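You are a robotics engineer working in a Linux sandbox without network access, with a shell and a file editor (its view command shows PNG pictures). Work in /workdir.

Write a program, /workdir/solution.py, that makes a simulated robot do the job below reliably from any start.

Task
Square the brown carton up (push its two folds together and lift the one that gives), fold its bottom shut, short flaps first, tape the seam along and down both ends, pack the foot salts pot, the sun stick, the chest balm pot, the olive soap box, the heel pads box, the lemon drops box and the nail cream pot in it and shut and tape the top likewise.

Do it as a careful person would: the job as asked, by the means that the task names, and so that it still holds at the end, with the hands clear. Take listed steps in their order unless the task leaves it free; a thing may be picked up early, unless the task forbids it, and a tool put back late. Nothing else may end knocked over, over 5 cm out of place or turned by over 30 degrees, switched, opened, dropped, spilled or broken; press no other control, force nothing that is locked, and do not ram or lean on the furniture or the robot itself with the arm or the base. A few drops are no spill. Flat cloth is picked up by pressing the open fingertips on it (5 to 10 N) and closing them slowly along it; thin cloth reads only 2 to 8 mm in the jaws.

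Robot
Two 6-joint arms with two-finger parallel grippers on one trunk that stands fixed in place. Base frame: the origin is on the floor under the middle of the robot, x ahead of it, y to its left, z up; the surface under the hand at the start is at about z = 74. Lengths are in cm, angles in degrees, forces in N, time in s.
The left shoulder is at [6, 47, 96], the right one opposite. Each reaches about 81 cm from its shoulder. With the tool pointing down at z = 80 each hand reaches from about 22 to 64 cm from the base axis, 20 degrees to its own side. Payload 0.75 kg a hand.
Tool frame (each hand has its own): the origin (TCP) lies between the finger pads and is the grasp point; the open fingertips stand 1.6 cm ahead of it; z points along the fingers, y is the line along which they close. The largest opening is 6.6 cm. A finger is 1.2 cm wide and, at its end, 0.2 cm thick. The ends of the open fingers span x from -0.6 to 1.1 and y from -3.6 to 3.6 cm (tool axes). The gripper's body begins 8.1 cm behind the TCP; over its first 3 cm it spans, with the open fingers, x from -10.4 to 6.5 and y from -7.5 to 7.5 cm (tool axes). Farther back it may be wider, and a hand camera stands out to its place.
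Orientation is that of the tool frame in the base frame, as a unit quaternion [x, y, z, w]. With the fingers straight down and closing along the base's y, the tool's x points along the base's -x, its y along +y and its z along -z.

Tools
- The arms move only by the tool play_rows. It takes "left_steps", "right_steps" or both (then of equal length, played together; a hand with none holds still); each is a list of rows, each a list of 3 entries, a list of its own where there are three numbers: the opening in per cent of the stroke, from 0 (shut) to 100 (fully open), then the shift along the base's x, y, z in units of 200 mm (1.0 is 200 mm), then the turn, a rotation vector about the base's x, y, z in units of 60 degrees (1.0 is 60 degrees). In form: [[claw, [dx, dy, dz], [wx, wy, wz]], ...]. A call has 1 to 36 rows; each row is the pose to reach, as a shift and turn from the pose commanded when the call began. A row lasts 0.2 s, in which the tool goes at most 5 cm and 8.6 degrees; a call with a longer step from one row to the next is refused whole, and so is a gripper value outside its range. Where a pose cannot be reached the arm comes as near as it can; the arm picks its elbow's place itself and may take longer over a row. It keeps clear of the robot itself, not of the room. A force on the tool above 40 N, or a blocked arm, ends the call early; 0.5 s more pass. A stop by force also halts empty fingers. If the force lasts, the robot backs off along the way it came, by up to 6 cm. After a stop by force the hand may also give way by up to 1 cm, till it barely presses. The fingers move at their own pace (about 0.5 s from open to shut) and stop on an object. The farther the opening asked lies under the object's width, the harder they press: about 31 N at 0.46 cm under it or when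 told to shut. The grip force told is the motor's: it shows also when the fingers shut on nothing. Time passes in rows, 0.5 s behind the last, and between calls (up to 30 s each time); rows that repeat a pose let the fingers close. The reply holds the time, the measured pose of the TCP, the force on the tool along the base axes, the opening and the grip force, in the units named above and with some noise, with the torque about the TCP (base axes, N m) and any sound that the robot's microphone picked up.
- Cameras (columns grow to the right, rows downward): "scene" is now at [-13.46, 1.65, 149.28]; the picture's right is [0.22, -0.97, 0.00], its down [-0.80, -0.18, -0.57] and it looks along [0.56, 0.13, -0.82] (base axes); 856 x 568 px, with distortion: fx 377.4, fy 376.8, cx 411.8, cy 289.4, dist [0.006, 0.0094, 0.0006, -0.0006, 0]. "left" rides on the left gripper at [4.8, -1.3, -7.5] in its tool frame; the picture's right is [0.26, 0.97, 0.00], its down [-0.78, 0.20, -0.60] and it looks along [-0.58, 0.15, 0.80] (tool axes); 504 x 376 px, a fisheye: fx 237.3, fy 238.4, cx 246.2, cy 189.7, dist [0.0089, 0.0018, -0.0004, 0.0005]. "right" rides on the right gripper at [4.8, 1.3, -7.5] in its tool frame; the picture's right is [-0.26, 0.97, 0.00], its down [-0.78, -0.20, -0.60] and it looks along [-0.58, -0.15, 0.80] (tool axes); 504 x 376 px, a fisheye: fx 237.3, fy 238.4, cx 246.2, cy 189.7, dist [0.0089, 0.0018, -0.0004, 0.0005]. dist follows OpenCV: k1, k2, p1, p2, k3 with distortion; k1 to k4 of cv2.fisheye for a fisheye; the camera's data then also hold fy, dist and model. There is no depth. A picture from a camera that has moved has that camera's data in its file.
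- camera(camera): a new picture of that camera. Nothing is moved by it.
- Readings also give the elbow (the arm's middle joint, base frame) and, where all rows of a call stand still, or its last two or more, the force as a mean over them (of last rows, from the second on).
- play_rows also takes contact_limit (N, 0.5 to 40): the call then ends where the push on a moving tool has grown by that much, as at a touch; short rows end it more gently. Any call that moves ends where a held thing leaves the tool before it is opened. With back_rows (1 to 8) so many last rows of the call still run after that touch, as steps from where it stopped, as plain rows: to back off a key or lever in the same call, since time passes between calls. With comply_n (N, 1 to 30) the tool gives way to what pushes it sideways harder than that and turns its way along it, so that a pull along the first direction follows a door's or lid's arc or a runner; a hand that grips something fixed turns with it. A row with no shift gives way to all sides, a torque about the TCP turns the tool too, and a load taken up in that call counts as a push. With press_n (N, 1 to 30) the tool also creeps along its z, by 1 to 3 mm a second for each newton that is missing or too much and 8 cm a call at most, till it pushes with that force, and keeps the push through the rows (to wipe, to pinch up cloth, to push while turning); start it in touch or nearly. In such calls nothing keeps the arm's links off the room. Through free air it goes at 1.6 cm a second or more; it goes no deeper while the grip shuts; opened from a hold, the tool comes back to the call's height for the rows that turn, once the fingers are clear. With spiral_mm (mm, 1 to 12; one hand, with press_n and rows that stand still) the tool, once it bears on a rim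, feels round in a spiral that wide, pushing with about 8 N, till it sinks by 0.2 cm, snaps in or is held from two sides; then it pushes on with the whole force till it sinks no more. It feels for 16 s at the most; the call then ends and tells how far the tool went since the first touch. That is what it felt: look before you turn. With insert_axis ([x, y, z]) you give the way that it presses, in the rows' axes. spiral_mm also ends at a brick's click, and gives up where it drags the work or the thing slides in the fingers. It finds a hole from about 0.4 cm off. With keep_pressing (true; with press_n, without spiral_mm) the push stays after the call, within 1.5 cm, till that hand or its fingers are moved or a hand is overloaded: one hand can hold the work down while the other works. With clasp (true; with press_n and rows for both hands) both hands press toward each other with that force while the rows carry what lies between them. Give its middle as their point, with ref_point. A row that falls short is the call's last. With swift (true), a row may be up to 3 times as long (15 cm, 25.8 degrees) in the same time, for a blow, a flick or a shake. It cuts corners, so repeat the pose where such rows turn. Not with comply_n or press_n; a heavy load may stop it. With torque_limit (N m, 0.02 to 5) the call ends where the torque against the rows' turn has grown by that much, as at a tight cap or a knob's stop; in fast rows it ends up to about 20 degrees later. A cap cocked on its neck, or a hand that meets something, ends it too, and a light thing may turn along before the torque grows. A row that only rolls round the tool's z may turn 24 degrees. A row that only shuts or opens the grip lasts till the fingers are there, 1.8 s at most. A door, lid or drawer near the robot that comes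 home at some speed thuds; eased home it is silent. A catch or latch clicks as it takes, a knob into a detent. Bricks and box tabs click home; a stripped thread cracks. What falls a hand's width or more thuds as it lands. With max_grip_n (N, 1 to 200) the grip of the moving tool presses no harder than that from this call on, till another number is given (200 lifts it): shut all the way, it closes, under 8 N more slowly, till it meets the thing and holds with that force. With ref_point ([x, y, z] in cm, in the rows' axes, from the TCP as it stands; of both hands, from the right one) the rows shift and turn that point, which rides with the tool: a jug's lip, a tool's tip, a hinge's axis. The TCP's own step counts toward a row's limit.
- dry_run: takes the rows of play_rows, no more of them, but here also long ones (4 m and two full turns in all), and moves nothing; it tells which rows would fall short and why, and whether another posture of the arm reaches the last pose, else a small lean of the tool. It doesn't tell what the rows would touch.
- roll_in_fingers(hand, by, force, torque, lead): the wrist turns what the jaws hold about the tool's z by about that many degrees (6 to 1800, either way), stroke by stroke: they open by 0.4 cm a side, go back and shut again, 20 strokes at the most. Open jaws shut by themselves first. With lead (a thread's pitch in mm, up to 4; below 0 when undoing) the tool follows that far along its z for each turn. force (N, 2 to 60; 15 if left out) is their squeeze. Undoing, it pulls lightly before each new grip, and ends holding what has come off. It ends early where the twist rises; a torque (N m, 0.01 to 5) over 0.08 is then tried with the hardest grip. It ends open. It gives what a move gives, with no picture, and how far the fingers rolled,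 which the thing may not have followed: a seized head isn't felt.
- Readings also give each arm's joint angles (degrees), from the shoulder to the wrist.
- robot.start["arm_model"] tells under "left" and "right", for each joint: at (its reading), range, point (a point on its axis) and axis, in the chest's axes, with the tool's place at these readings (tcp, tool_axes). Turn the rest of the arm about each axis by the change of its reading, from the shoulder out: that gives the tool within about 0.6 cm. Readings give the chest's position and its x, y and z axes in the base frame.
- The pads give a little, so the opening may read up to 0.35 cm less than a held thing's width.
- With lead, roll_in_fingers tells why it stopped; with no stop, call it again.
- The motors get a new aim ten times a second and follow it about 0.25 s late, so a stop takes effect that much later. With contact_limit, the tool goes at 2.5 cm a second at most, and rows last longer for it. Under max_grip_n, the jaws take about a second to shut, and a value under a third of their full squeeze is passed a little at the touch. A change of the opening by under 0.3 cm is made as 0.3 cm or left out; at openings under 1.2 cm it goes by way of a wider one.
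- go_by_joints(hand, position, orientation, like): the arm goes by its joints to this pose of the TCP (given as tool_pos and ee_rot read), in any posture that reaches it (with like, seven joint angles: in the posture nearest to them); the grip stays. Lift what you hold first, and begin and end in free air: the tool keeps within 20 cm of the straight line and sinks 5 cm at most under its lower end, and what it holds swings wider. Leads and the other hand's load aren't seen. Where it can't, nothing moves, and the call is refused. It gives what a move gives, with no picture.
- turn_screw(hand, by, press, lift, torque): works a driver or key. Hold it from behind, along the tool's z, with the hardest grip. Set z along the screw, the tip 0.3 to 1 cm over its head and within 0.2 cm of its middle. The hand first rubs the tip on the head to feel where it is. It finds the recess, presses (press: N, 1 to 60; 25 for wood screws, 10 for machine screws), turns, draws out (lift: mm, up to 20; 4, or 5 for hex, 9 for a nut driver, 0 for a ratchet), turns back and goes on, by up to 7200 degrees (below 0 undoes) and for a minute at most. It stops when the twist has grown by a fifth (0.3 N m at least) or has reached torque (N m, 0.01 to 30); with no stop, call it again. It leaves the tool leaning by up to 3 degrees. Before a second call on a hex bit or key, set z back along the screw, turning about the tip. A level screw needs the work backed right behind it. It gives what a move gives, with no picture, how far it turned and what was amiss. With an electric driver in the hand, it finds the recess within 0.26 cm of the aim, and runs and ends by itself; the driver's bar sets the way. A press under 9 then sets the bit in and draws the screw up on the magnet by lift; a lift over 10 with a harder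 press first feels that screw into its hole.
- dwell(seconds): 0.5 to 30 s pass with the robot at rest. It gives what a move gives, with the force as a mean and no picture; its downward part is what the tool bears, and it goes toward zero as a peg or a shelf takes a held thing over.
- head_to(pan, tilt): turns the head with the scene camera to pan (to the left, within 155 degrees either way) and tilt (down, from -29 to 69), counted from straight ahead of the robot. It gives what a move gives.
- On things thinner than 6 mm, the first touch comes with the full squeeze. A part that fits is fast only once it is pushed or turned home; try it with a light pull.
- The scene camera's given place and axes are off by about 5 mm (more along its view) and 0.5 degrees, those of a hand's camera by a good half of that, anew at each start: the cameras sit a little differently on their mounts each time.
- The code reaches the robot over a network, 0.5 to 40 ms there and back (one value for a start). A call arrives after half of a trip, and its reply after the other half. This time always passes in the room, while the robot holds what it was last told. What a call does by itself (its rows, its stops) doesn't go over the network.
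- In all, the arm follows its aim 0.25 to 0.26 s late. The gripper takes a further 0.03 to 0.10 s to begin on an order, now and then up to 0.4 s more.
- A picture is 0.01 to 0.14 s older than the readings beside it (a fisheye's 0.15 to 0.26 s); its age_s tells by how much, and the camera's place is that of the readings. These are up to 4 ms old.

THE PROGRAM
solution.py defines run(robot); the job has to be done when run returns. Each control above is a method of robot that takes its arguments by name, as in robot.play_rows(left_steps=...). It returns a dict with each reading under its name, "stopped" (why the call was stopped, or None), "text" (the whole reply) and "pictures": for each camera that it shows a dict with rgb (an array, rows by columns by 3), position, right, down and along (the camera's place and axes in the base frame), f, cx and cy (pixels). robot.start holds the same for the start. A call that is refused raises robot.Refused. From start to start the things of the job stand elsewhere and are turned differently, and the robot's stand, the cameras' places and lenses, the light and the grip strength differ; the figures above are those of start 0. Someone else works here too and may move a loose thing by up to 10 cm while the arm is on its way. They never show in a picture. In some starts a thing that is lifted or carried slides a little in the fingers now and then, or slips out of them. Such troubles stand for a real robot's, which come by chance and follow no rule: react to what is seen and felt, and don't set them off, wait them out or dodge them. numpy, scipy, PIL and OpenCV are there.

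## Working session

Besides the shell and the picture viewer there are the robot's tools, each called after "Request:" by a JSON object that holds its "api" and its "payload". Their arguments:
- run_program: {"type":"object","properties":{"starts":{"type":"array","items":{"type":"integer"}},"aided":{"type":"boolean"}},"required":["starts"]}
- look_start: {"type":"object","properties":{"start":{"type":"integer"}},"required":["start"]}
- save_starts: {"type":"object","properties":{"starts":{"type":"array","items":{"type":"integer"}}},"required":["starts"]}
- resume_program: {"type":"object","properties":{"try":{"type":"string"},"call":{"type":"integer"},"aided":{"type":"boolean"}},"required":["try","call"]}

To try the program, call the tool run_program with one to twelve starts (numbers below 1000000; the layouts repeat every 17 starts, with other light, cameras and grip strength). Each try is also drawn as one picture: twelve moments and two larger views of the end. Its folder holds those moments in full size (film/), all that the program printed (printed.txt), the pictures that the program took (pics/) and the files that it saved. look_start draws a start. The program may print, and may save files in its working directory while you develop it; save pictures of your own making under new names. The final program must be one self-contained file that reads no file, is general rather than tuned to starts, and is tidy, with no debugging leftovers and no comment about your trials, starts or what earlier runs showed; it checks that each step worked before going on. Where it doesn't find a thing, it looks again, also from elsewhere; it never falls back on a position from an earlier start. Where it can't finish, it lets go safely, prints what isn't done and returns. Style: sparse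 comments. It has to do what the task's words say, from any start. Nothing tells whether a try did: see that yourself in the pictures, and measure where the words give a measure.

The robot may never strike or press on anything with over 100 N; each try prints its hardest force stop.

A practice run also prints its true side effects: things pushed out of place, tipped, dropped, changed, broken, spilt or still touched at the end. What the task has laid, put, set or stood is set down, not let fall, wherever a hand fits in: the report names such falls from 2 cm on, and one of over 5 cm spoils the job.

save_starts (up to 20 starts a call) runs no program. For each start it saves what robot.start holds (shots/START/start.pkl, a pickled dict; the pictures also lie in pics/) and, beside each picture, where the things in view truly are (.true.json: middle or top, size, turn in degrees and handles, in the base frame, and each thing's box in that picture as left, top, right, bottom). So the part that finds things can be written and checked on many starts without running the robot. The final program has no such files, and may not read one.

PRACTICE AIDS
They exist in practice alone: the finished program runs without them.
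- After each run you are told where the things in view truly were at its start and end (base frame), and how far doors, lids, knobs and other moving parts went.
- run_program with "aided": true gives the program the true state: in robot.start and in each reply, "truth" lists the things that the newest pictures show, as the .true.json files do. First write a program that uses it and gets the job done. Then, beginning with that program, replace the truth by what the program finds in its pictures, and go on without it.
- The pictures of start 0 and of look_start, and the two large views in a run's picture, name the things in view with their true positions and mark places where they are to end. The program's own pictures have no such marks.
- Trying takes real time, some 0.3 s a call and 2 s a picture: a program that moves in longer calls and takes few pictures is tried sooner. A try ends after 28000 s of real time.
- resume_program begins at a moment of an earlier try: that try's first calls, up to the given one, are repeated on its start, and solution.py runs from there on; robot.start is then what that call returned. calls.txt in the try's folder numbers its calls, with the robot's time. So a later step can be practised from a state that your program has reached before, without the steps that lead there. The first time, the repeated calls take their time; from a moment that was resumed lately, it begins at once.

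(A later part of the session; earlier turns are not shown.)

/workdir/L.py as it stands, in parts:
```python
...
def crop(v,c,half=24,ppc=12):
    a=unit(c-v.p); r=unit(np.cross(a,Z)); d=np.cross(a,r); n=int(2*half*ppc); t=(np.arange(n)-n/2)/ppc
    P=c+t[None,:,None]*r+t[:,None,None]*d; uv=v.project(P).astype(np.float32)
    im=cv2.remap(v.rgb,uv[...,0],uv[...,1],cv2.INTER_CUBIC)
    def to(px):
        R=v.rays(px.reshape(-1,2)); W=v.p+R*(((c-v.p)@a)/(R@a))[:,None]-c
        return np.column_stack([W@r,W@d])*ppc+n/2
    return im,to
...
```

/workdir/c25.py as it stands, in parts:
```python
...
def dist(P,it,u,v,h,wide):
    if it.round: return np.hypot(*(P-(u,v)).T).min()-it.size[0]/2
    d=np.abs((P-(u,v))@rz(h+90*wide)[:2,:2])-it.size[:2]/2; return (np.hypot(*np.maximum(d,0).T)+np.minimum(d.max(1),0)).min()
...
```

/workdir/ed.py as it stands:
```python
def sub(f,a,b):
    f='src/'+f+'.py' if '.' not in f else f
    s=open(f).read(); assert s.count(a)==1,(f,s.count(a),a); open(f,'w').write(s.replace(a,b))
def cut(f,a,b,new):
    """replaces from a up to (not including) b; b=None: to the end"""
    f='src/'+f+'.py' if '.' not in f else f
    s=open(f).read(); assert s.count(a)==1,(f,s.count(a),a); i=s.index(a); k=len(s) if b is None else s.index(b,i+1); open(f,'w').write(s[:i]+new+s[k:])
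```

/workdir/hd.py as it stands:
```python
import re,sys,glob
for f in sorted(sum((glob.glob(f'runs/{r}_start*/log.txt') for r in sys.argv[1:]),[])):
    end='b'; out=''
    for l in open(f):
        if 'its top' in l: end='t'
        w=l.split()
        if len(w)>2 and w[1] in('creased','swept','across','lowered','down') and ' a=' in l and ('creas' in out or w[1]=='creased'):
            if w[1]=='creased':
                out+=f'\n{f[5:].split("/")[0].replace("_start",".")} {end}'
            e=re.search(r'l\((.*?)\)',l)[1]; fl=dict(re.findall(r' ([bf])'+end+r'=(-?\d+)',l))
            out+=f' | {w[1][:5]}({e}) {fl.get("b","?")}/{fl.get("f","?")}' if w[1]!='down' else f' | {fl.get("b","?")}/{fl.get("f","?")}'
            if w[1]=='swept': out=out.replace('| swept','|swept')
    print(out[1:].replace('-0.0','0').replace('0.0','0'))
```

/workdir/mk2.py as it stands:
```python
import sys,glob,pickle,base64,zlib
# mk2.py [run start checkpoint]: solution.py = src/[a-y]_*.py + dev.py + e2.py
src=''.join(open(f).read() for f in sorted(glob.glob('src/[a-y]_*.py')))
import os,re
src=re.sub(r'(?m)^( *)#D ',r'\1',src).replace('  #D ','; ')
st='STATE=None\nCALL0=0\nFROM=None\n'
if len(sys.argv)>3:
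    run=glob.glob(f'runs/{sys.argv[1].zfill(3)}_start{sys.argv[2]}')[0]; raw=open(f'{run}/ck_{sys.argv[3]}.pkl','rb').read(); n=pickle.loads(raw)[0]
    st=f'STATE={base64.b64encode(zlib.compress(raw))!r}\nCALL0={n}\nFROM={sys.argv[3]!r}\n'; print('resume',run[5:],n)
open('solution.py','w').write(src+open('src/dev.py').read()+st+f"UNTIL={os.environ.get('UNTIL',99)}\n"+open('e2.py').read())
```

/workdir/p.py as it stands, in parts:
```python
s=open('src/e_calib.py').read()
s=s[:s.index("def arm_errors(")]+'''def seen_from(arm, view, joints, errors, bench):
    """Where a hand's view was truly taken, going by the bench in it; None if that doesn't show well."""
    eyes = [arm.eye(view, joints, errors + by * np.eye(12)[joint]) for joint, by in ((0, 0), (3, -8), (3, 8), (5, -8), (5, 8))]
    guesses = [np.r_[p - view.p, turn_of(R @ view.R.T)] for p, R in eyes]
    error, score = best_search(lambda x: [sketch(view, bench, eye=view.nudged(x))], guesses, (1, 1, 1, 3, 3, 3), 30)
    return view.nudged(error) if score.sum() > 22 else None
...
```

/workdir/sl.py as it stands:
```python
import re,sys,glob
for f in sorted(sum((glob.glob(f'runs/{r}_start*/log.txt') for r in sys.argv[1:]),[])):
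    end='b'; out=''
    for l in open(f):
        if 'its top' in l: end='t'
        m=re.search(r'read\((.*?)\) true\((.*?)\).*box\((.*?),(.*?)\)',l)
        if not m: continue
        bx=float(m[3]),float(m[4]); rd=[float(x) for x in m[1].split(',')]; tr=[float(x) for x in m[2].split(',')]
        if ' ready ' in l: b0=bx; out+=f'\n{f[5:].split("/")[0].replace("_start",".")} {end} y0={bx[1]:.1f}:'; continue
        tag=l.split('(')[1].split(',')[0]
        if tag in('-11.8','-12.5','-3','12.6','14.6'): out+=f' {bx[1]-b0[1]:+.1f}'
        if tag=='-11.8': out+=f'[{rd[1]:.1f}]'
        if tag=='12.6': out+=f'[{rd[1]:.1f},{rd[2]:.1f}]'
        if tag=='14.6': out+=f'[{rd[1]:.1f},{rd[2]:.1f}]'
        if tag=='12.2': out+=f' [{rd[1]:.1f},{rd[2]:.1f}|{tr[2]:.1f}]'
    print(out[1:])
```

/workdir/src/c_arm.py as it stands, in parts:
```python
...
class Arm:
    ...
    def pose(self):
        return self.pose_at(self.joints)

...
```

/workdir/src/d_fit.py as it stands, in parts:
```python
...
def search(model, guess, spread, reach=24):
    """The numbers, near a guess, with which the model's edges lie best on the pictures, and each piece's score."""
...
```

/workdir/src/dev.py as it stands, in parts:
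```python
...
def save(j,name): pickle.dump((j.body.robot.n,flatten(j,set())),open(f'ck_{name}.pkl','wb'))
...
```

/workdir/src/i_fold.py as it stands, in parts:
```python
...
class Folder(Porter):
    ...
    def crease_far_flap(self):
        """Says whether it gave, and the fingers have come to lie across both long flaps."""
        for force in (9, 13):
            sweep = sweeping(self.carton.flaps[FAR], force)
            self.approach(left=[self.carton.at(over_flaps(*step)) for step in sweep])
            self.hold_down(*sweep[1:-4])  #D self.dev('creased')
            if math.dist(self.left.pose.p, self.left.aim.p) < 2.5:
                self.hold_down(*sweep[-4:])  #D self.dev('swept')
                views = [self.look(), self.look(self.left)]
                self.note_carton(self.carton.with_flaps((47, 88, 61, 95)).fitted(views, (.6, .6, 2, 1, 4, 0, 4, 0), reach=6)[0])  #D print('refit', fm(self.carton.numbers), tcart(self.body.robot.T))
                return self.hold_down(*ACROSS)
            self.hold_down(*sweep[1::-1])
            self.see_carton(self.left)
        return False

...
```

View /workdir/runs/116_start25/film.png

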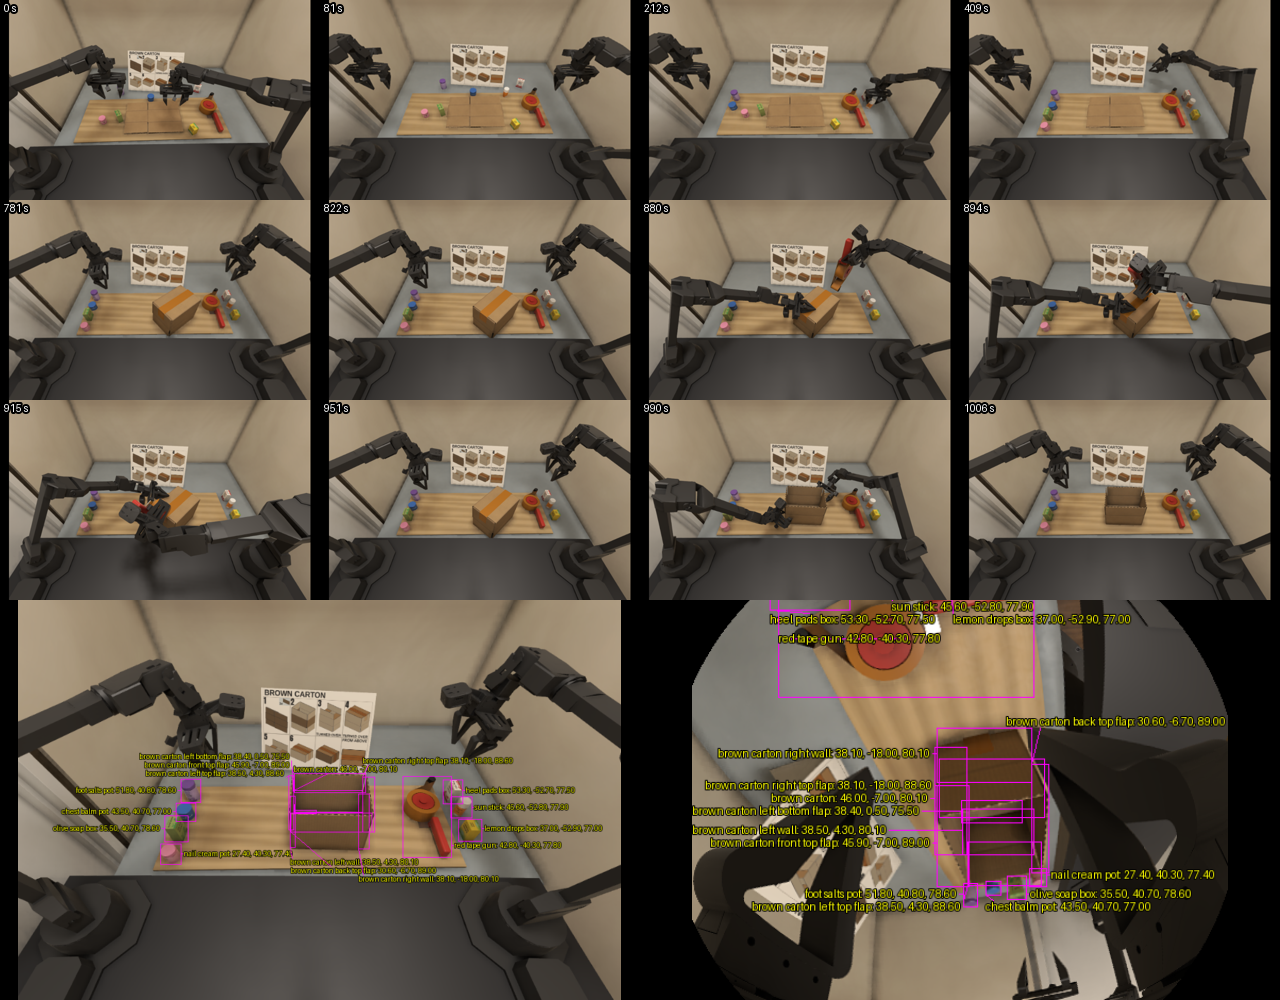

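```bash
cd /workdir && cat > fin.py <<'EOF'
# fin.py run: per start the packed carton (last hand view before closing) and the closing looks at the top strip
from PIL import Image, ImageDraw
import sys,glob,re
rows=[]
for d in sorted(glob.glob(f'runs/{sys.argv[1]}_start*'),key=lambda s:int(s.split('start')[1])):
    if len(sys.argv)>2 and d.split('start')[1] not in sys.argv[2:]: continue
    P=sorted(glob.glob(d+'/pics/*.png'),key=lambda f:int(re.search(r'/(\d+)_[a-z]*.png',f)[1])); cam=[re.search(r'_([a-z]*).png',f)[1] for f in P]; num=[int(re.search(r'/(\d+)_[a-z]*.png',f)[1]) for f in P]
    # the looks at the tape: scene right after a triple, then left, right
    T=[i for i in range(3,len(P)-2) if cam[i-3:i+3]==['scene','left','right','scene','left','right'] and num[i]==num[i-1]+1]
    # the last look into the carton: scene, left, right triple that follows the last lone right view
    K=[i for i in range(2,len(P)-1) if cam[i-2:i+1]==['right','scene','right'] and num[i-1]==num[i-2]+1]
    pick=[T[0]+1,T[0]+2,K[-1] if K else 0,T[-1]+1,T[-1]+2,T[-1]] if T else []
    ims=[]
    for i in pick:
        im=Image.open(P[i]).convert('RGB')
        if cam[i]=='scene': im=im.crop((330,170,650,409))
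        im=im.resize((300,224),Image.LANCZOS); ImageDraw.Draw(im).text((3,3),d[5:]+' '+P[i].split('/')[-1],fill='yellow'); ims.append(im)
    rows.append(ims)
M=Image.new('RGB',(1800,224*len(rows)))
for r,ims in enumerate(rows):
    for c,im in enumerate(ims): M.paste(im,(300*c,224*r))
M.save('v/a.png')
EOF
python fin.py 114 22 23 24 26 27
```

```text
(no output)
```

View /workdir/v/a.png

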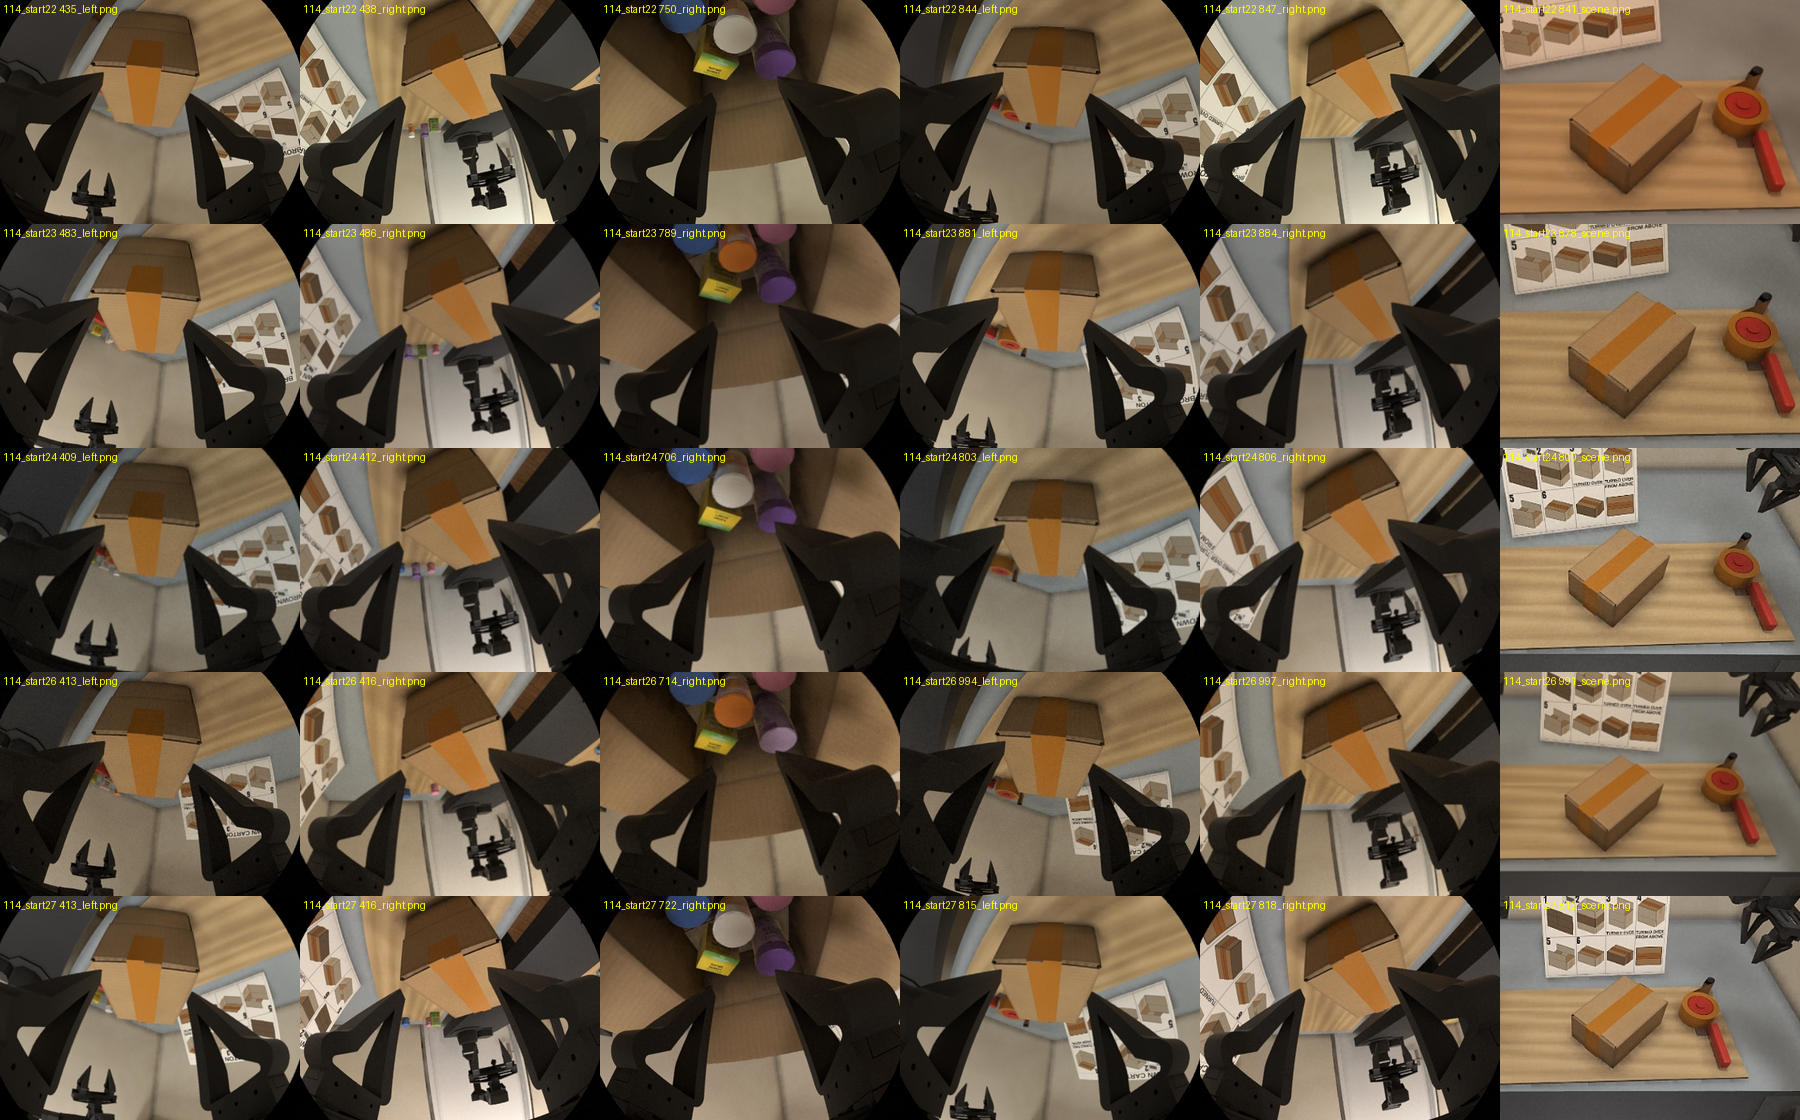

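```bash
cd /workdir && N=$(ls runs/114_start26/pics | grep "scene.png" | awk -F_ '$1>714 && $1<960 {print $1}' | tr '\n' ' '); echo $N; cat > pm2.py <<'EOF'
from PIL import Image, ImageDraw
import sys,glob
d=glob.glob(f'runs/{sys.argv[1]}_start{sys.argv[2]}')[0]; a,b=map(int,sys.argv[3:5]); ims=[]
for f in sorted(glob.glob(f'{d}/pics/*_scene.png'),key=lambda f:int(f.split('/')[-1].split('_')[0])):
    n=int(f.split('/')[-1].split('_')[0])
    if a<=n<=b:
        im=Image.open(f).convert('RGB').crop((350,190,590,370)).resize((320,240),Image.LANCZOS); ImageDraw.Draw(im).text((4,4),str(n),fill='yellow'); ims.append(im)
c=min(5,len(ims)); M=Image.new('RGB',(320*c,240*((len(ims)+c-1)//c)))
for i,im in enumerate(ims): M.paste(im,(320*(i%c),240*(i//c)))
M.save('v/a.png')
EOF
python pm2.py 114 26 714 960
```

```text
729 746 756 766 771 788 805 814 823 829 847 857 866 871 889 899 909 914 931 939 948 953
```

View /workdir/v/a.png

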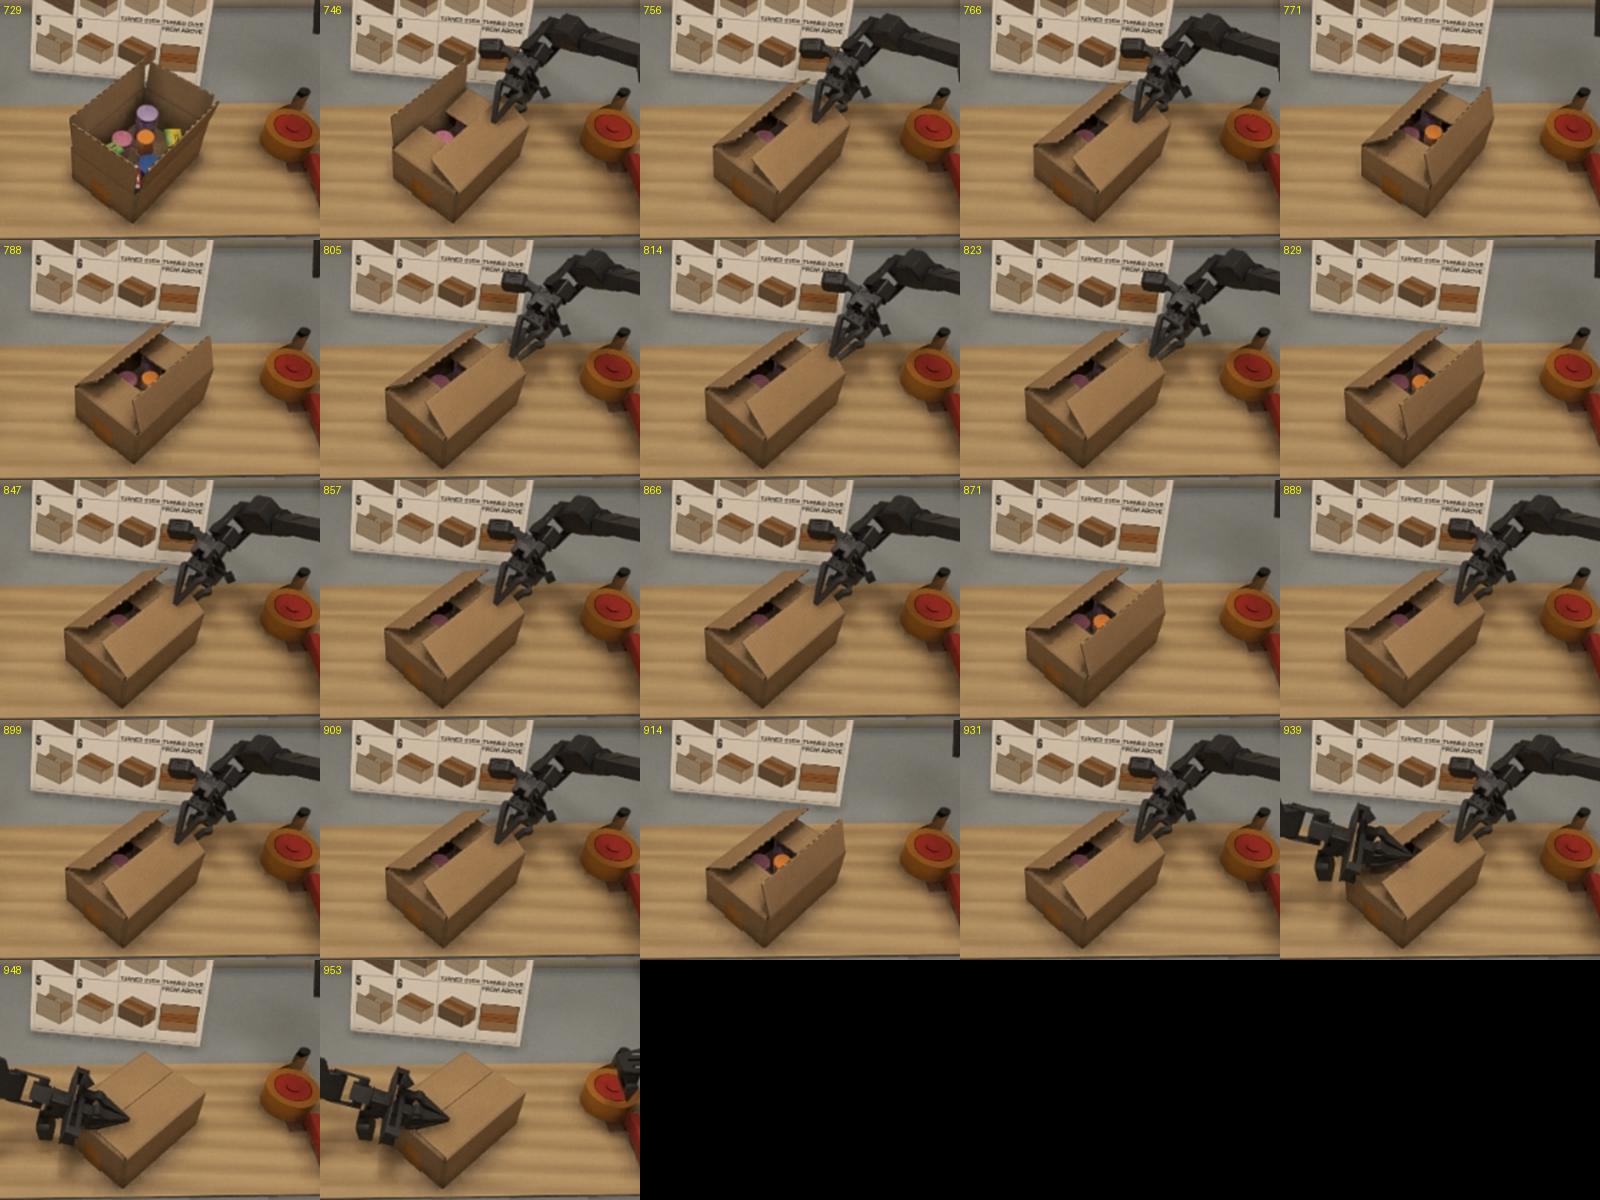

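```bash
cd /workdir && cat > /tmp/p.py <<'EOF'
from ed import *
sub('i_fold',"if math.dist(self.left.pose.p, self.left.aim.p) < 2.5:","if (self.left.pose.p - self.left.aim.p) @ self.carton.R[:, 0] < 2.5:")
EOF
python /tmp/p.py && python mk2.py
```

```text
(no output)
```

Request:
{"api": "run_program", "payload": {"starts": [26,28,29,30], "aided": true}}

```text
start 26: the program ran to its end; ended at 1299 s after 845 calls; force stops 0; side effects: none; picture: runs/117_start26/film.png
truly, at the start (base frame, cm): foot salts pot middle [65.2, 18.2, 76.2], turned -88.0 degrees; brown carton inside top [37.9, 2.1, 82.7], turned -89.0 degrees; sun stick middle [66.9, -30.4, 75.8], turned -87.0 degrees; chest balm pot middle [59.3, 0.0, 77.0], turned -126.0 degrees; olive soap box middle [35.3, 18.3, 78.6], turned 94.0 degrees; heel pads box middle [48.5, -30.9, 78.4], turned -76.0 degrees; lemon drops box middle [40.1, -29.5, 77.9], turned -6.0 degrees; nail cream pot middle [30.6, 30.1, 77.4], turned -136.0 degrees; brown carton back bottom flap middle [33.7, -13.0, 76.0], turned to 0.0 degrees (shut 90.0, open 0.0); brown carton back wall middle [42.6, -12.8, 76.0], turned to 178.0 degrees (shut 90.0, open 0.0); packing board middle [42.5, -5.3, 74.4], turned -89.0 degrees; brown carton front bottom flap middle [33.5, 2.0, 75.1], turned to 0.0 degrees (shut 90.0, open 0.0); brown carton left bottom flap middle [33.9, 5.5, 75.7], turned to 0.0 degrees (shut 90.0, open 0.0); brown carton back top flap middle [51.5, -12.7, 76.0], turned to 0.0 degrees (shut 90.0, open 0.0); brown carton left wall middle [42.3, 5.7, 75.7], turned to 2.0 degrees (shut 90.0, open 0.0); brown carton front top flap middle [51.3, 2.3, 75.1], turned to 0.0 degrees (shut 90.0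, open 0.0)
truly, at the end (base frame, cm): brown carton middle [46.7, -5.7, 80.1], turned -44.0 degrees; red tape gun middle [43.8, -44.4, 77.8], turned -1.0 degrees; brown carton back top flap middle [38.9, -14.2, 85.2], turned to 90.2 degrees (shut 90.0, open 0.0); brown carton back wall middle [36.3, -17.0, 80.1], turned to 91.0 degrees (shut 90.0, open 0.0); brown carton front top flap middle [44.1, -8.5, 85.2], turned to 90.2 degrees (shut 90.0, open 0.0); brown carton left top flap middle [36.2, -6.2, 84.8], turned to 89.9 degrees (shut 90.0, open 0.0)
truly, parts that move: brown carton back bottom flap turns from 90 (shut) to 0 (open) degrees: 0 at the start, -19.1 to 90.3 on the way, 90.1 at the end; brown carton back wall turns from 90 (shut) to 0 (open) degrees: 178 at the start, 45 to 178 on the way, 91 at the end; brown carton front bottom flap turns from 90 (shut) to 0 (open) degrees: 0 at the start, -23.9 to 90.3 on the way, 90.1 at the end; brown carton left bottom flap turns from 90 (shut) to 0 (open) degrees: 0 at the start, 0 to 111.8 on the way, 89.8 at the end; brown carton back top flap turns from 90 (shut) to 0 (open) degrees: 0 at the start, -99.4 to 90.3 on the way, 90.2 at the end; brown carton left wall turns from 90 (shut) to 0 (open) degrees: 2 at the start, 2 to 97.8 on the way, 89 at the end; brown carton front top flap turns from 90 (shut) to 0 (open) degrees: 0 at the start, -91.8 to 90.3 on the way, 90.2 at the end; brown carton left top flap turns from 90 (shut) to 0 (open) degrees: 0 at the start, 0 to 101.7 on the way, 89.9 at the end
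stage 9 call 845 cpu 53

start 28: the program ran to its end; ended at 1392 s after 907 calls; force stops 0; side effects: none; picture: runs/117_start28/film.png
truly, at the start (base frame, cm): brown carton middle [36.0, 4.5, 75.1], turned -89.0 degrees; foot salts pot middle [65.3, 24.2, 77.7], turned -146.0 degrees; brown carton inside top [31.6, 4.3, 82.7], turned -89.0 degrees; sun stick middle [45.9, -26.5, 78.8], turned 3.0 degrees; chest balm pot middle [41.8, 32.9, 77.0], turned -137.0 degrees; olive soap box middle [30.7, 31.7, 78.6], turned 161.0 degrees; heel pads box middle [59.6, -22.9, 75.4], turned 88.0 degrees; lemon drops box middle [26.0, -27.9, 77.9], turned -58.0 degrees; nail cream pot middle [36.2, 21.4, 77.4], turned -169.0 degrees; brown carton back wall middle [36.4, -10.5, 76.0], turned to 178.0 degrees (shut 90.0, open 0.0); brown carton back bottom flap middle [27.5, -10.7, 76.0], turned to 0.0 degrees (shut 90.0, open 0.0); brown carton back top flap middle [45.3, -10.3, 76.0], turned to 0.0 degrees (shut 90.0, open 0.0); packing board middle [36.2, -3.0, 74.4], turned -89.0 degrees; brown carton left wall middle [35.9, 8.0, 75.7], turned to 2.0 degrees (shut 90.0, open 0.0); brown carton left bottom flap middle [27.5, 7.8, 75.7], turned to 0.0 degrees (shut 90.0, open 0.0); brown carton left top flap middle [44.4, 8.2, 75.7], turned to 0.0 degrees (shut 90.0, open 0.0)
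truly, at the end (base frame, cm): brown carton middle [47.1, -7.0, 80.1], turned -46.0 degrees; red tape gun middle [37.3, -42.2, 77.8], turned -2.0 degrees; brown carton back top flap middle [38.8, -15.0, 85.2], turned to 90.2 degrees (shut 90.0, open 0.0); brown carton back wall middle [36.0, -17.7, 80.1], turned to 90.6 degrees (shut 90.0, open 0.0); brown carton front top flap middle [44.3, -9.6, 85.2], turned to 90.3 degrees (shut 90.0, open 0.0); brown carton left top flap middle [36.5, -7.0, 84.8], turned to 90.0 degrees (shut 90.0, open 0.0)
truly, parts that move: brown carton back wall turns from 90 (shut) to 0 (open) degrees: 178 at the start, 45 to 178 on the way, 90.6 at the end; brown carton back bottom flap turns from 90 (shut) to 0 (open) degrees: 0 at the start, -8 to 90.3 on the way, 90.1 at the end; brown carton back top flap turns from 90 (shut) to 0 (open) degrees: 0 at the start, -102 to 90.3 on the way, 90.2 at the end; brown carton left wall turns from 90 (shut) to 0 (open) degrees: 2 at the start, 2 to 96.9 on the way, 89.4 at the end; brown carton left bottom flap turns from 90 (shut) to 0 (open) degrees: 0 at the start, 0 to 112.1 on the way, 89.8 at the end; brown carton left top flap turns from 90 (shut) to 0 (open) degrees: 0 at the start, 0 to 101.7 on the way, 90 at the end; brown carton front bottom flap turns from 90 (shut) to 0 (open) degrees: 0 at the start, -2.4 to 90.3 on the way, 90 at the end; brown carton front top flap turns from 90 (shut) to 0 (open) degrees: 0 at the start, -85.6 to 90.3 on the way, 90.3 at the end
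Once more: the foot salts pot is not where it was.
STOP 713 stopped in row 4 (right hand): the held thing left the tool; the commanded pose is now the
Once more: the sun stick slipped.
STOP 736 stopped in row 6 (right hand): the held thing left the tool; the commanded pose is now the
Once more: the sun stick slipped.
stage 9 call 907 cpu 60

start 29: the program ran to its end; ended at 1337 s after 863 calls; force stops 0; side effects: none; picture: runs/117_start29/film.png
truly, at the start (base frame, cm): foot salts pot middle [45.0, 29.9, 78.6], turned -25.0 degrees; brown carton inside top [32.0, 4.0, 82.7], turned -89.0 degrees; sun stick middle [47.2, -26.2, 78.8], turned 165.0 degrees; chest balm pot middle [52.6, 4.8, 77.0], turned -6.0 degrees; olive soap box middle [31.5, 29.5, 78.6], turned 118.0 degrees; heel pads box middle [41.0, -27.1, 78.4], turned -112.0 degrees; lemon drops box middle [32.2, -28.3, 77.9], turned -3.0 degrees; nail cream pot middle [31.4, 19.5, 77.4], turned 164.0 degrees; brown carton left bottom flap middle [27.9, 7.4, 75.7], turned to 0.0 degrees (shut 90.0, open 0.0); brown carton left wall middle [36.4, 7.6, 75.7], turned to 2.0 degrees (shut 90.0, open 0.0); brown carton front bottom flap middle [27.6, 3.9, 75.1], turned to 0.0 degrees (shut 90.0, open 0.0); brown carton left top flap middle [44.9, 7.8, 75.7], turned to 0.0 degrees (shut 90.0, open 0.0); brown carton back bottom flap middle [28.0, -11.1, 76.0], turned to 0.0 degrees (shut 90.0, open 0.0); brown carton front top flap middle [45.4, 4.3, 75.1], turned to 0.0 degrees (shut 90.0, open 0.0); brown carton back wall middle [36.8, -10.9, 76.0], turned to 178.0 degrees (shut 90.0, open 0.0); packing board middle [36.7, -3.4, 74.4], turned -89.0 degrees
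truly, at the end (base frame, cm): brown carton middle [47.0, -5.9, 80.1], turned -45.0 degrees; red tape gun middle [38.4, -42.8, 77.8], turned 0.0 degrees; brown carton back top flap middle [38.8, -14.1, 85.2], turned to 90.2 degrees (shut 90.0, open 0.0); brown carton right top flap middle [46.7, -16.6, 84.8], turned to 89.9 degrees (shut 90.0, open 0.0); brown carton back wall middle [36.1, -16.8, 80.1], turned to 90.4 degrees (shut 90.0, open 0.0); brown carton front top flap middle [44.2, -8.6, 85.2], turned to 90.2 degrees (shut 90.0, open 0.0); brown carton left top flap middle [36.4, -6.1, 84.8], turned to 89.9 degrees (shut 90.0, open 0.0)
truly, parts that move: brown carton left bottom flap turns from 90 (shut) to 0 (open) degrees: 0 at the start, 0 to 111.7 on the way, 89.8 at the end; brown carton left wall turns from 90 (shut) to 0 (open) degrees: 2 at the start, 2 to 96.5 on the way, 89.6 at the end; brown carton front bottom flap turns from 90 (shut) to 0 (open) degrees: 0 at the start, -23.9 to 90.3 on the way, 90 at the end; brown carton left top flap turns from 90 (shut) to 0 (open) degrees: 0 at the start, 0 to 101.7 on the way, 89.9 at the end; brown carton back bottom flap turns from 90 (shut) to 0 (open) degrees: 0 at the start, -17.8 to 90.4 on the way, 90.1 at the end; brown carton front top flap turns from 90 (shut) to 0 (open) degrees: 0 at the start, -90.1 to 90.3 on the way, 90.2 at the end; brown carton back wall turns from 90 (shut) to 0 (open) degrees: 178 at the start, 45 to 178 on the way, 90.4 at the end; brown carton back top flap turns from 90 (shut) to 0 (open) degrees: 0 at the start, -99.3 to 90.3 on the way, 90.2 at the end
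Once more: the hand missed the chest balm pot.
STOP 667 stopped in row 3 (left hand): the held thing left the tool; the commanded pose is now the 
Once more: the olive soap box slipped.
stage 9 call 863 cpu 56

start 30: the program ran to its end; ended at 1370 s after 908 calls; force stops 0; side effects: none; picture: runs/117_start30/film.png
truly, at the start (base frame, cm): foot salts pot middle [48.1, 21.2, 78.6], turned -136.0 degrees; brown carton inside top [32.7, 5.1, 82.7], turned -90.0 degrees; sun stick middle [57.5, -7.2, 76.8], turned -108.0 degrees; chest balm pot middle [47.1, 31.7, 77.0], turned -175.0 degrees; olive soap box middle [39.3, 19.7, 78.6], turned 123.0 degrees; heel pads box middle [68.1, -26.4, 77.5], turned -40.0 degrees; lemon drops box middle [30.7, -26.7, 77.9], turned -137.0 degrees; nail cream pot middle [27.2, 28.2, 77.4], turned 122.0 degrees; brown carton back wall middle [37.0, -9.9, 76.0], turned to 178.0 degrees (shut 90.0, open 0.0); brown carton back bottom flap middle [28.1, -9.8, 76.0], turned to 0.0 degrees (shut 90.0, open 0.0); packing board middle [37.1, -2.4, 74.4], turned -90.0 degrees; brown carton back top flap middle [45.9, -9.9, 76.0], turned to 0.0 degrees (shut 90.0, open 0.0); brown carton front bottom flap middle [28.3, 5.2, 75.1], turned to 0.0 degrees (shut 90.0, open 0.0); brown carton left wall middle [37.2, 8.6, 75.7], turned to 2.0 degrees (shut 90.0, open 0.0); brown carton left bottom flap middle [28.7, 8.7, 75.7], turned to 0.0 degrees (shut 90.0, open 0.0); brown carton front top flap middle [46.0, 5.0, 75.1], turned to 0.0 degrees (shut 90.0, open 0.0)
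truly, at the end (base frame, cm): brown carton middle [46.5, -7.4, 80.1], turned -46.0 degrees; red tape gun middle [37.7, -41.6, 77.8], turned -5.0 degrees; brown carton back top flap middle [38.3, -15.5, 85.2], turned to 90.2 degrees (shut 90.0, open 0.0); brown carton back wall middle [35.5, -18.2, 80.1], turned to 91.0 degrees (shut 90.0, open 0.0); brown carton front top flap middle [43.7, -10.0, 85.2], turned to 90.2 degrees (shut 90.0, open 0.0); brown carton left top flap middle [35.9, -7.4, 84.8], turned to 89.9 degrees (shut 90.0, open 0.0)
truly, parts that move: brown carton back wall turns from 90 (shut) to 0 (open) degrees: 178 at the start, 45 to 178 on the way, 91 at the end; brown carton back bottom flap turns from 90 (shut) to 0 (open) degrees: 0 at the start, -9.2 to 90.3 on the way, 90.1 at the end; brown carton back top flap turns from 90 (shut) to 0 (open) degrees: 0 at the start, -100.4 to 90.3 on the way, 90.2 at the end; brown carton front bottom flap turns from 90 (shut) to 0 (open) degrees: 0 at the start, -2.4 to 90.3 on the way, 90.1 at the end; brown carton left wall turns from 90 (shut) to 0 (open) degrees: 2 at the start, 2 to 96.2 on the way, 89 at the end; brown carton left bottom flap turns from 90 (shut) to 0 (open) degrees: 0 at the start, 0 to 112 on the way, 89.8 at the end; brown carton front top flap turns from 90 (shut) to 0 (open) degrees: 0 at the start, -93.4 to 90.3 on the way, 90.2 at the end; brown carton left top flap turns from 90 (shut) to 0 (open) degrees: 0 at the start, 0 to 101.8 on the way, 89.9 at the end
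Once more: the nail cream pot is not where it was.
STOP 709 stopped in row 3 (left hand): the held thing left the tool; the commanded pose is now the 
Once more: the olive soap box slipped.
stage 9 call 908 cpu 60
```

```bash
cd /workdir && python hd.py 117 | grep . ; python sl.py 117 | grep .; grep -h "^refit" runs/117_start*/log.txt | cut -c1-130; for s in 26 28 29 30; do grep -c seen runs/117_start$s/log.txt; done
```

```text
117.26 b | creas(-0.5,0.1,-0.2) 86/62 |swept(0.1,0,0.3) 47/62 | acros(-0.3,0,1.5) 61/61 | lower(-0.1,0.1,-0.3) 89/89 | 90/90 | ?/?
117.26 t | creas(-1.3,-0.5,-0.9) 61/90 |swept(0,0,-0.3) 61/46 | acros(-0.4,-0.3,1.3) 62/62 | lower(-0.2,-0.1,-0.2) 90/90 | 90/90
117.28 b | creas(-0.9,0,-0.8) 90/54 |swept(-0.1,0.1,-0.1) 49/54 | acros(0.1,0,1.7) 58/56 | lower(0.3,0.3,-0.3) 89/89 | 90/90 | ?/?
117.28 t | creas(-0.9,-0.1,-0.9) 62/90 |swept(-0.1,0.1,-0.1) 62/46 | acros(-0.6,-0.3,1.3) 62/62 | lower(-0.5,-0.2,-0.1) 89/89 | 90/90
117.29 b | creas(-0.7,-0.1,-0.6) 90/57 |swept(-0.2,-0.1,0.1) 46/57 | acros(0,-0.2,1.7) 60/59 | lower(0,0.1,0) 89/89 | 90/90 | ?/?
117.29 t | creas(-1.4,-0.5,-0.7) 60/90 |swept(-0.1,-0.2,-0.3) 60/47 | acros(-0.4,-0.5,1.6) 61/61 | lower(-0.6,-0.5,0) 90/90 | 90/90
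117.30 b | creas(-0.9,-0.2,-0.6) 90/58 |swept(0.1,0,0.1) 48/57 | acros(0,-0.1,1.6) 59/58 | lower(0.2,0.2,-0.1) 89/89 | 90/90 | ?/?
117.30 t | creas(-1.0,-0.4,-0.9) 60/90 |swept(0.1,-0.1,-0.3) 60/46 | acros(-0.2,-0.4,1.4) 61/62 | lower(0.1,-0.3,-0.1) 89/89 | 90/90
117.26 b y0=0.6: +0.0[-10.4] +0.0 -0.1 -0.1[15.5,-0.8] -0.1[14.6,-0.8] [12.0,-2.6|-3.7]
117.26 t y0=0.6: +0.0[-10.4] +0.0 +0.0 +0.0[15.4,-1.1] +0.0[14.3,-1.1] [12.2,-2.4|-3.7]
117.28 b y0=-0.4: +0.1[-10.2] +0.1 +0.1 +0.1[15.6,-0.7] +0.1[14.6,-0.4] [12.0,-2.5|-3.8]
117.28 t y0=-0.4: +0.0[-10.2] +0.0 +0.1 +0.1[15.6,-0.5] +0.1[14.7,-0.3] [12.0,-2.2|-3.2] [12.0,-3.4|-4.3]
117.29 b y0=0.4: +0.1[-10.4] +0.1 +0.1 +0.1[15.2,-0.6] +0.1[14.6,-0.7] [12.3,-2.5|-4.0]
117.29 t y0=0.4: +0.0[-10.6] +0.0 +0.0 +0.0[15.5,-1.1] +0.0[14.8,-0.8] [12.2,-2.5|-4.1]
117.30 b y0=0.1: +0.0[-10.2] +0.0 +0.0 +0.1[15.4,-0.9] +0.1[14.7,-0.9] [12.1,-2.3|-4.1]
117.30 t y0=0.1: +0.0[-10.1] +0.0 +0.0 +0.0[15.8,-1.0] +0.0[15.0,-0.5] [12.3,-2.8|-4.1]
refit (36.0,-13.9,41.8,0.7,48.2,88.0,57.7,95.0) a=89 bb=47 fb=62 lb=89 rb=101 C[30.0, -18.7, 87.9] y-47.0 t90
refit (41.7,-11.6,45.1,-0.4,46.4,88.0,59.8,95.0) a=89 bt=61 ft=45 lt=87 rt=98 C[46.6, -5.5, 80.1] y-44.0 t90
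refit (35.9,-13.2,42.0,-1.2,49.1,88.0,57.4,95.0) a=90 bb=49 fb=54 lb=87 rb=100 C[30.5, -18.4, 87.8] y-49.0 t90
refit (41.0,-12.2,43.9,0.1,44.4,88.0,58.7,95.0) a=89 bt=62 fb=90 ft=46 lt=88 rt=98 C[47.0, -7.0, 80.1] y-47.0 t90
refit (34.6,-12.6,42.3,0.8,45.6,88.0,59.4,95.0) a=89 bb=46 fb=57 lb=88 rb=100 C[28.5, -17.5, 87.7] y-47.0 t90
refit (41.7,-11.7,44.1,0.6,46.0,88.0,58.8,95.0) a=90 bt=60 fb=90 ft=47 lt=88 rt=99 C[46.9, -5.9, 80.1] y-45.0 t90
refit (36.2,-13.4,40.7,1.2,48.3,88.0,61.7,95.0) a=89 bb=48 fb=57 lb=88 rb=100 C[29.5, -18.9, 87.9] y-50.0 t90
refit (41.6,-12.0,44.4,-0.4,45.7,88.0,59.0,95.0) a=89 bt=60 ft=46 lt=87 rt=98 C[46.4, -7.4, 80.1] y-46.0 t90
39
43
42
44
```

```bash
cd /workdir && grep -n -B4 -A12 "missed the chest" runs/117_start29/log.txt | cut -c1-170; echo; grep -n -B3 -A10 "sun stick slipped" runs/117_start28/log.txt | cut -c1-170 | head -40
```

```text
87-469 in l(-0.2,-0.0,0.5)o0.0 r(0.2,-0.1,0.5)o0.0 a=90 bt=0 fb=90 ft=-0 lt=0 rt=-0 C[46.7, -6.4, 80.1] y-47.0 t90
88-471 bent l(-0.9,-1.2,1.4)o0.0 r(0.4,0.2,0.6)o0.0 a=90 bb=90 bt=-99 fb=90 ft=-90 lt=0 rt=-0 C[46.2, -6.2, 80.1] y-45.0 t90
89-479 seen (41.0,-12.0,45.1,0.0,-45.5,1.1,-48.2,-1.2) 121 | a=90 bb=90 bt=-50 ft=-45 lt=0 rt=-0 C[46.2, -6.2, 80.1] y-45.0 t90
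90-486 ches True 1.83 (45.0,38.6,77.0) seen (0.1,0.1,-0.0) tilt0 true (-0.2,0.7,0.0) tilt0
91:Once more: the hand missed the chest balm pot.
92-496 inspect ches True (45.8,31.7,77.0) tilt0 [45.5, 32.1, 77.0] 0
93-500 ches True 1.68 (45.8,31.8,77.0) seen (0.0,0.1,0.0) tilt0 true (-0.2,0.7,0.0) tilt0
94-506 hold ches 1.09 o4.6 (-0.2,0.0,-0.0) tilt1 true (0.5,0.3,0.1) tilt0
95-517 ches True 1.24 (26.1,8.8,77.2) seen (-0.1,-0.3,0.2) tilt0 true (-0.3,0.6,0.0) tilt0
96-523 hold ches 0.94 o4.8 (0.2,-0.0,0.3) tilt0 true (-0.2,-0.5,0.6) tilt1
97-524 carton (41.2,-12.0,45.3,0.0,-45.1,0.8,-48.8,-0.9) 51 [40.8, -11.7, 75.7] -45.0
98-530 ches True 0.52 (38.5,-14.7,77.8) seen (0.2,-0.7,0.0) tilt0 true (-0.2,0.4,-0.4) tilt0
99-538 nail True 1.42 (28.8,38.0,77.4) seen (-0.2,0.1,0.0) tilt0 true (-0.5,0.7,0.0) tilt0
100-544 hold nail 1.22 o3.8 (-0.3,-0.0,0.2) tilt1 true (0.5,0.3,0.1) tilt1
101-556 nail True 1.64 (26.1,8.9,77.4) seen (0.0,-0.1,0.0) tilt0 true (-0.5,0.4,0.0) tilt0
102-563 hold nail 1.20 o3.8 (0.1,-0.1,-0.3) tilt1 true (0.6,0.7,-0.6) tilt1
103-564 carton (41.1,-12.0,45.1,0.0,-47.1,0.0,-48.2,-0.8) 59 [40.8, -11.7, 75.7] -45.0

123-703 oliv True 0.41 (37.9,-5.6,79.2) seen (0.2,0.8,-0.3) tilt0 true (0.2,-0.2,-0.0) tilt0
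124-709 sun  True 0.88 (36.1,-54.5,77.8) seen (-0.1,0.0,-0.1) tilt0 true (-0.2,0.0,0.0) tilt0
125-STOP 713 stopped in row 4 (right hand): the held thing left the tool; the commanded pose is now the measured one
126:Once more: the sun stick slipped.
127-728 inspect sun  True (40.0,-58.6,75.8) tilt90 [40.1, -58.4, 75.8] 89
128-732 sun  True 1.14 (39.9,-58.6,75.7) seen (-0.1,0.0,-0.0) tilt90 true (-0.0,0.3,0.0) tilt89
129-STOP 736 stopped in row 6 (right hand): the held thing left the tool; the commanded pose is now the measured one
130:Once more: the sun stick slipped.
131-748 inspect sun  True (27.3,-51.0,76.2) tilt83 [27.4, -50.9, 76.4] 101
132-752 sun  True 0.50 (27.3,-51.2,76.4) seen (-0.1,-0.1,0.2) tilt78 true (-0.0,0.2,0.2) tilt101
133-758 hold sun  0.48 o3.2 (0.0,0.0,0.0) tilt0 true (0.1,0.0,-0.4) tilt179
134-766 sun  True 0.92 (48.7,-28.6,78.6) seen (0.1,-0.3,-0.2) tilt0 true (-0.1,-0.5,-0.0) tilt180
135-773 hold sun  0.61 o3.3 (0.1,0.1,1.0) tilt1 true (-0.1,0.1,-0.5) tilt179
136-774 carton (40.5,-12.1,45.9,0.0,-42.1,1.9,-50.8,-1.0) 54 [40.9, -12.3, 75.7] -45.0
137-783 sun  True 0.53 (41.7,-14.4,79.6) seen (-0.9,0.6,0.0) tilt0 true (-0.2,1.8,-0.4) tilt180
138-== folding and taping its top
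139-793 in l(-0.1,0.2,0.5)o0.0 r(-0.2,0.1,0.1)o0.0 a=90 bb=90 bt=-52 fb=90 ft=-43 lt=-0 rt=-0 C[46.3, -6.9, 80.1] y-45.0 t90
140-795 bent l(1.1,0.9,0.6)o0.0 r(-0.1,0.1,0.0)o0.0 a=90 bb=90 bt=16 ft=13 lt=-0 rt=-0 C[46.8, -6.5, 80.1] y-45.0 t90
```

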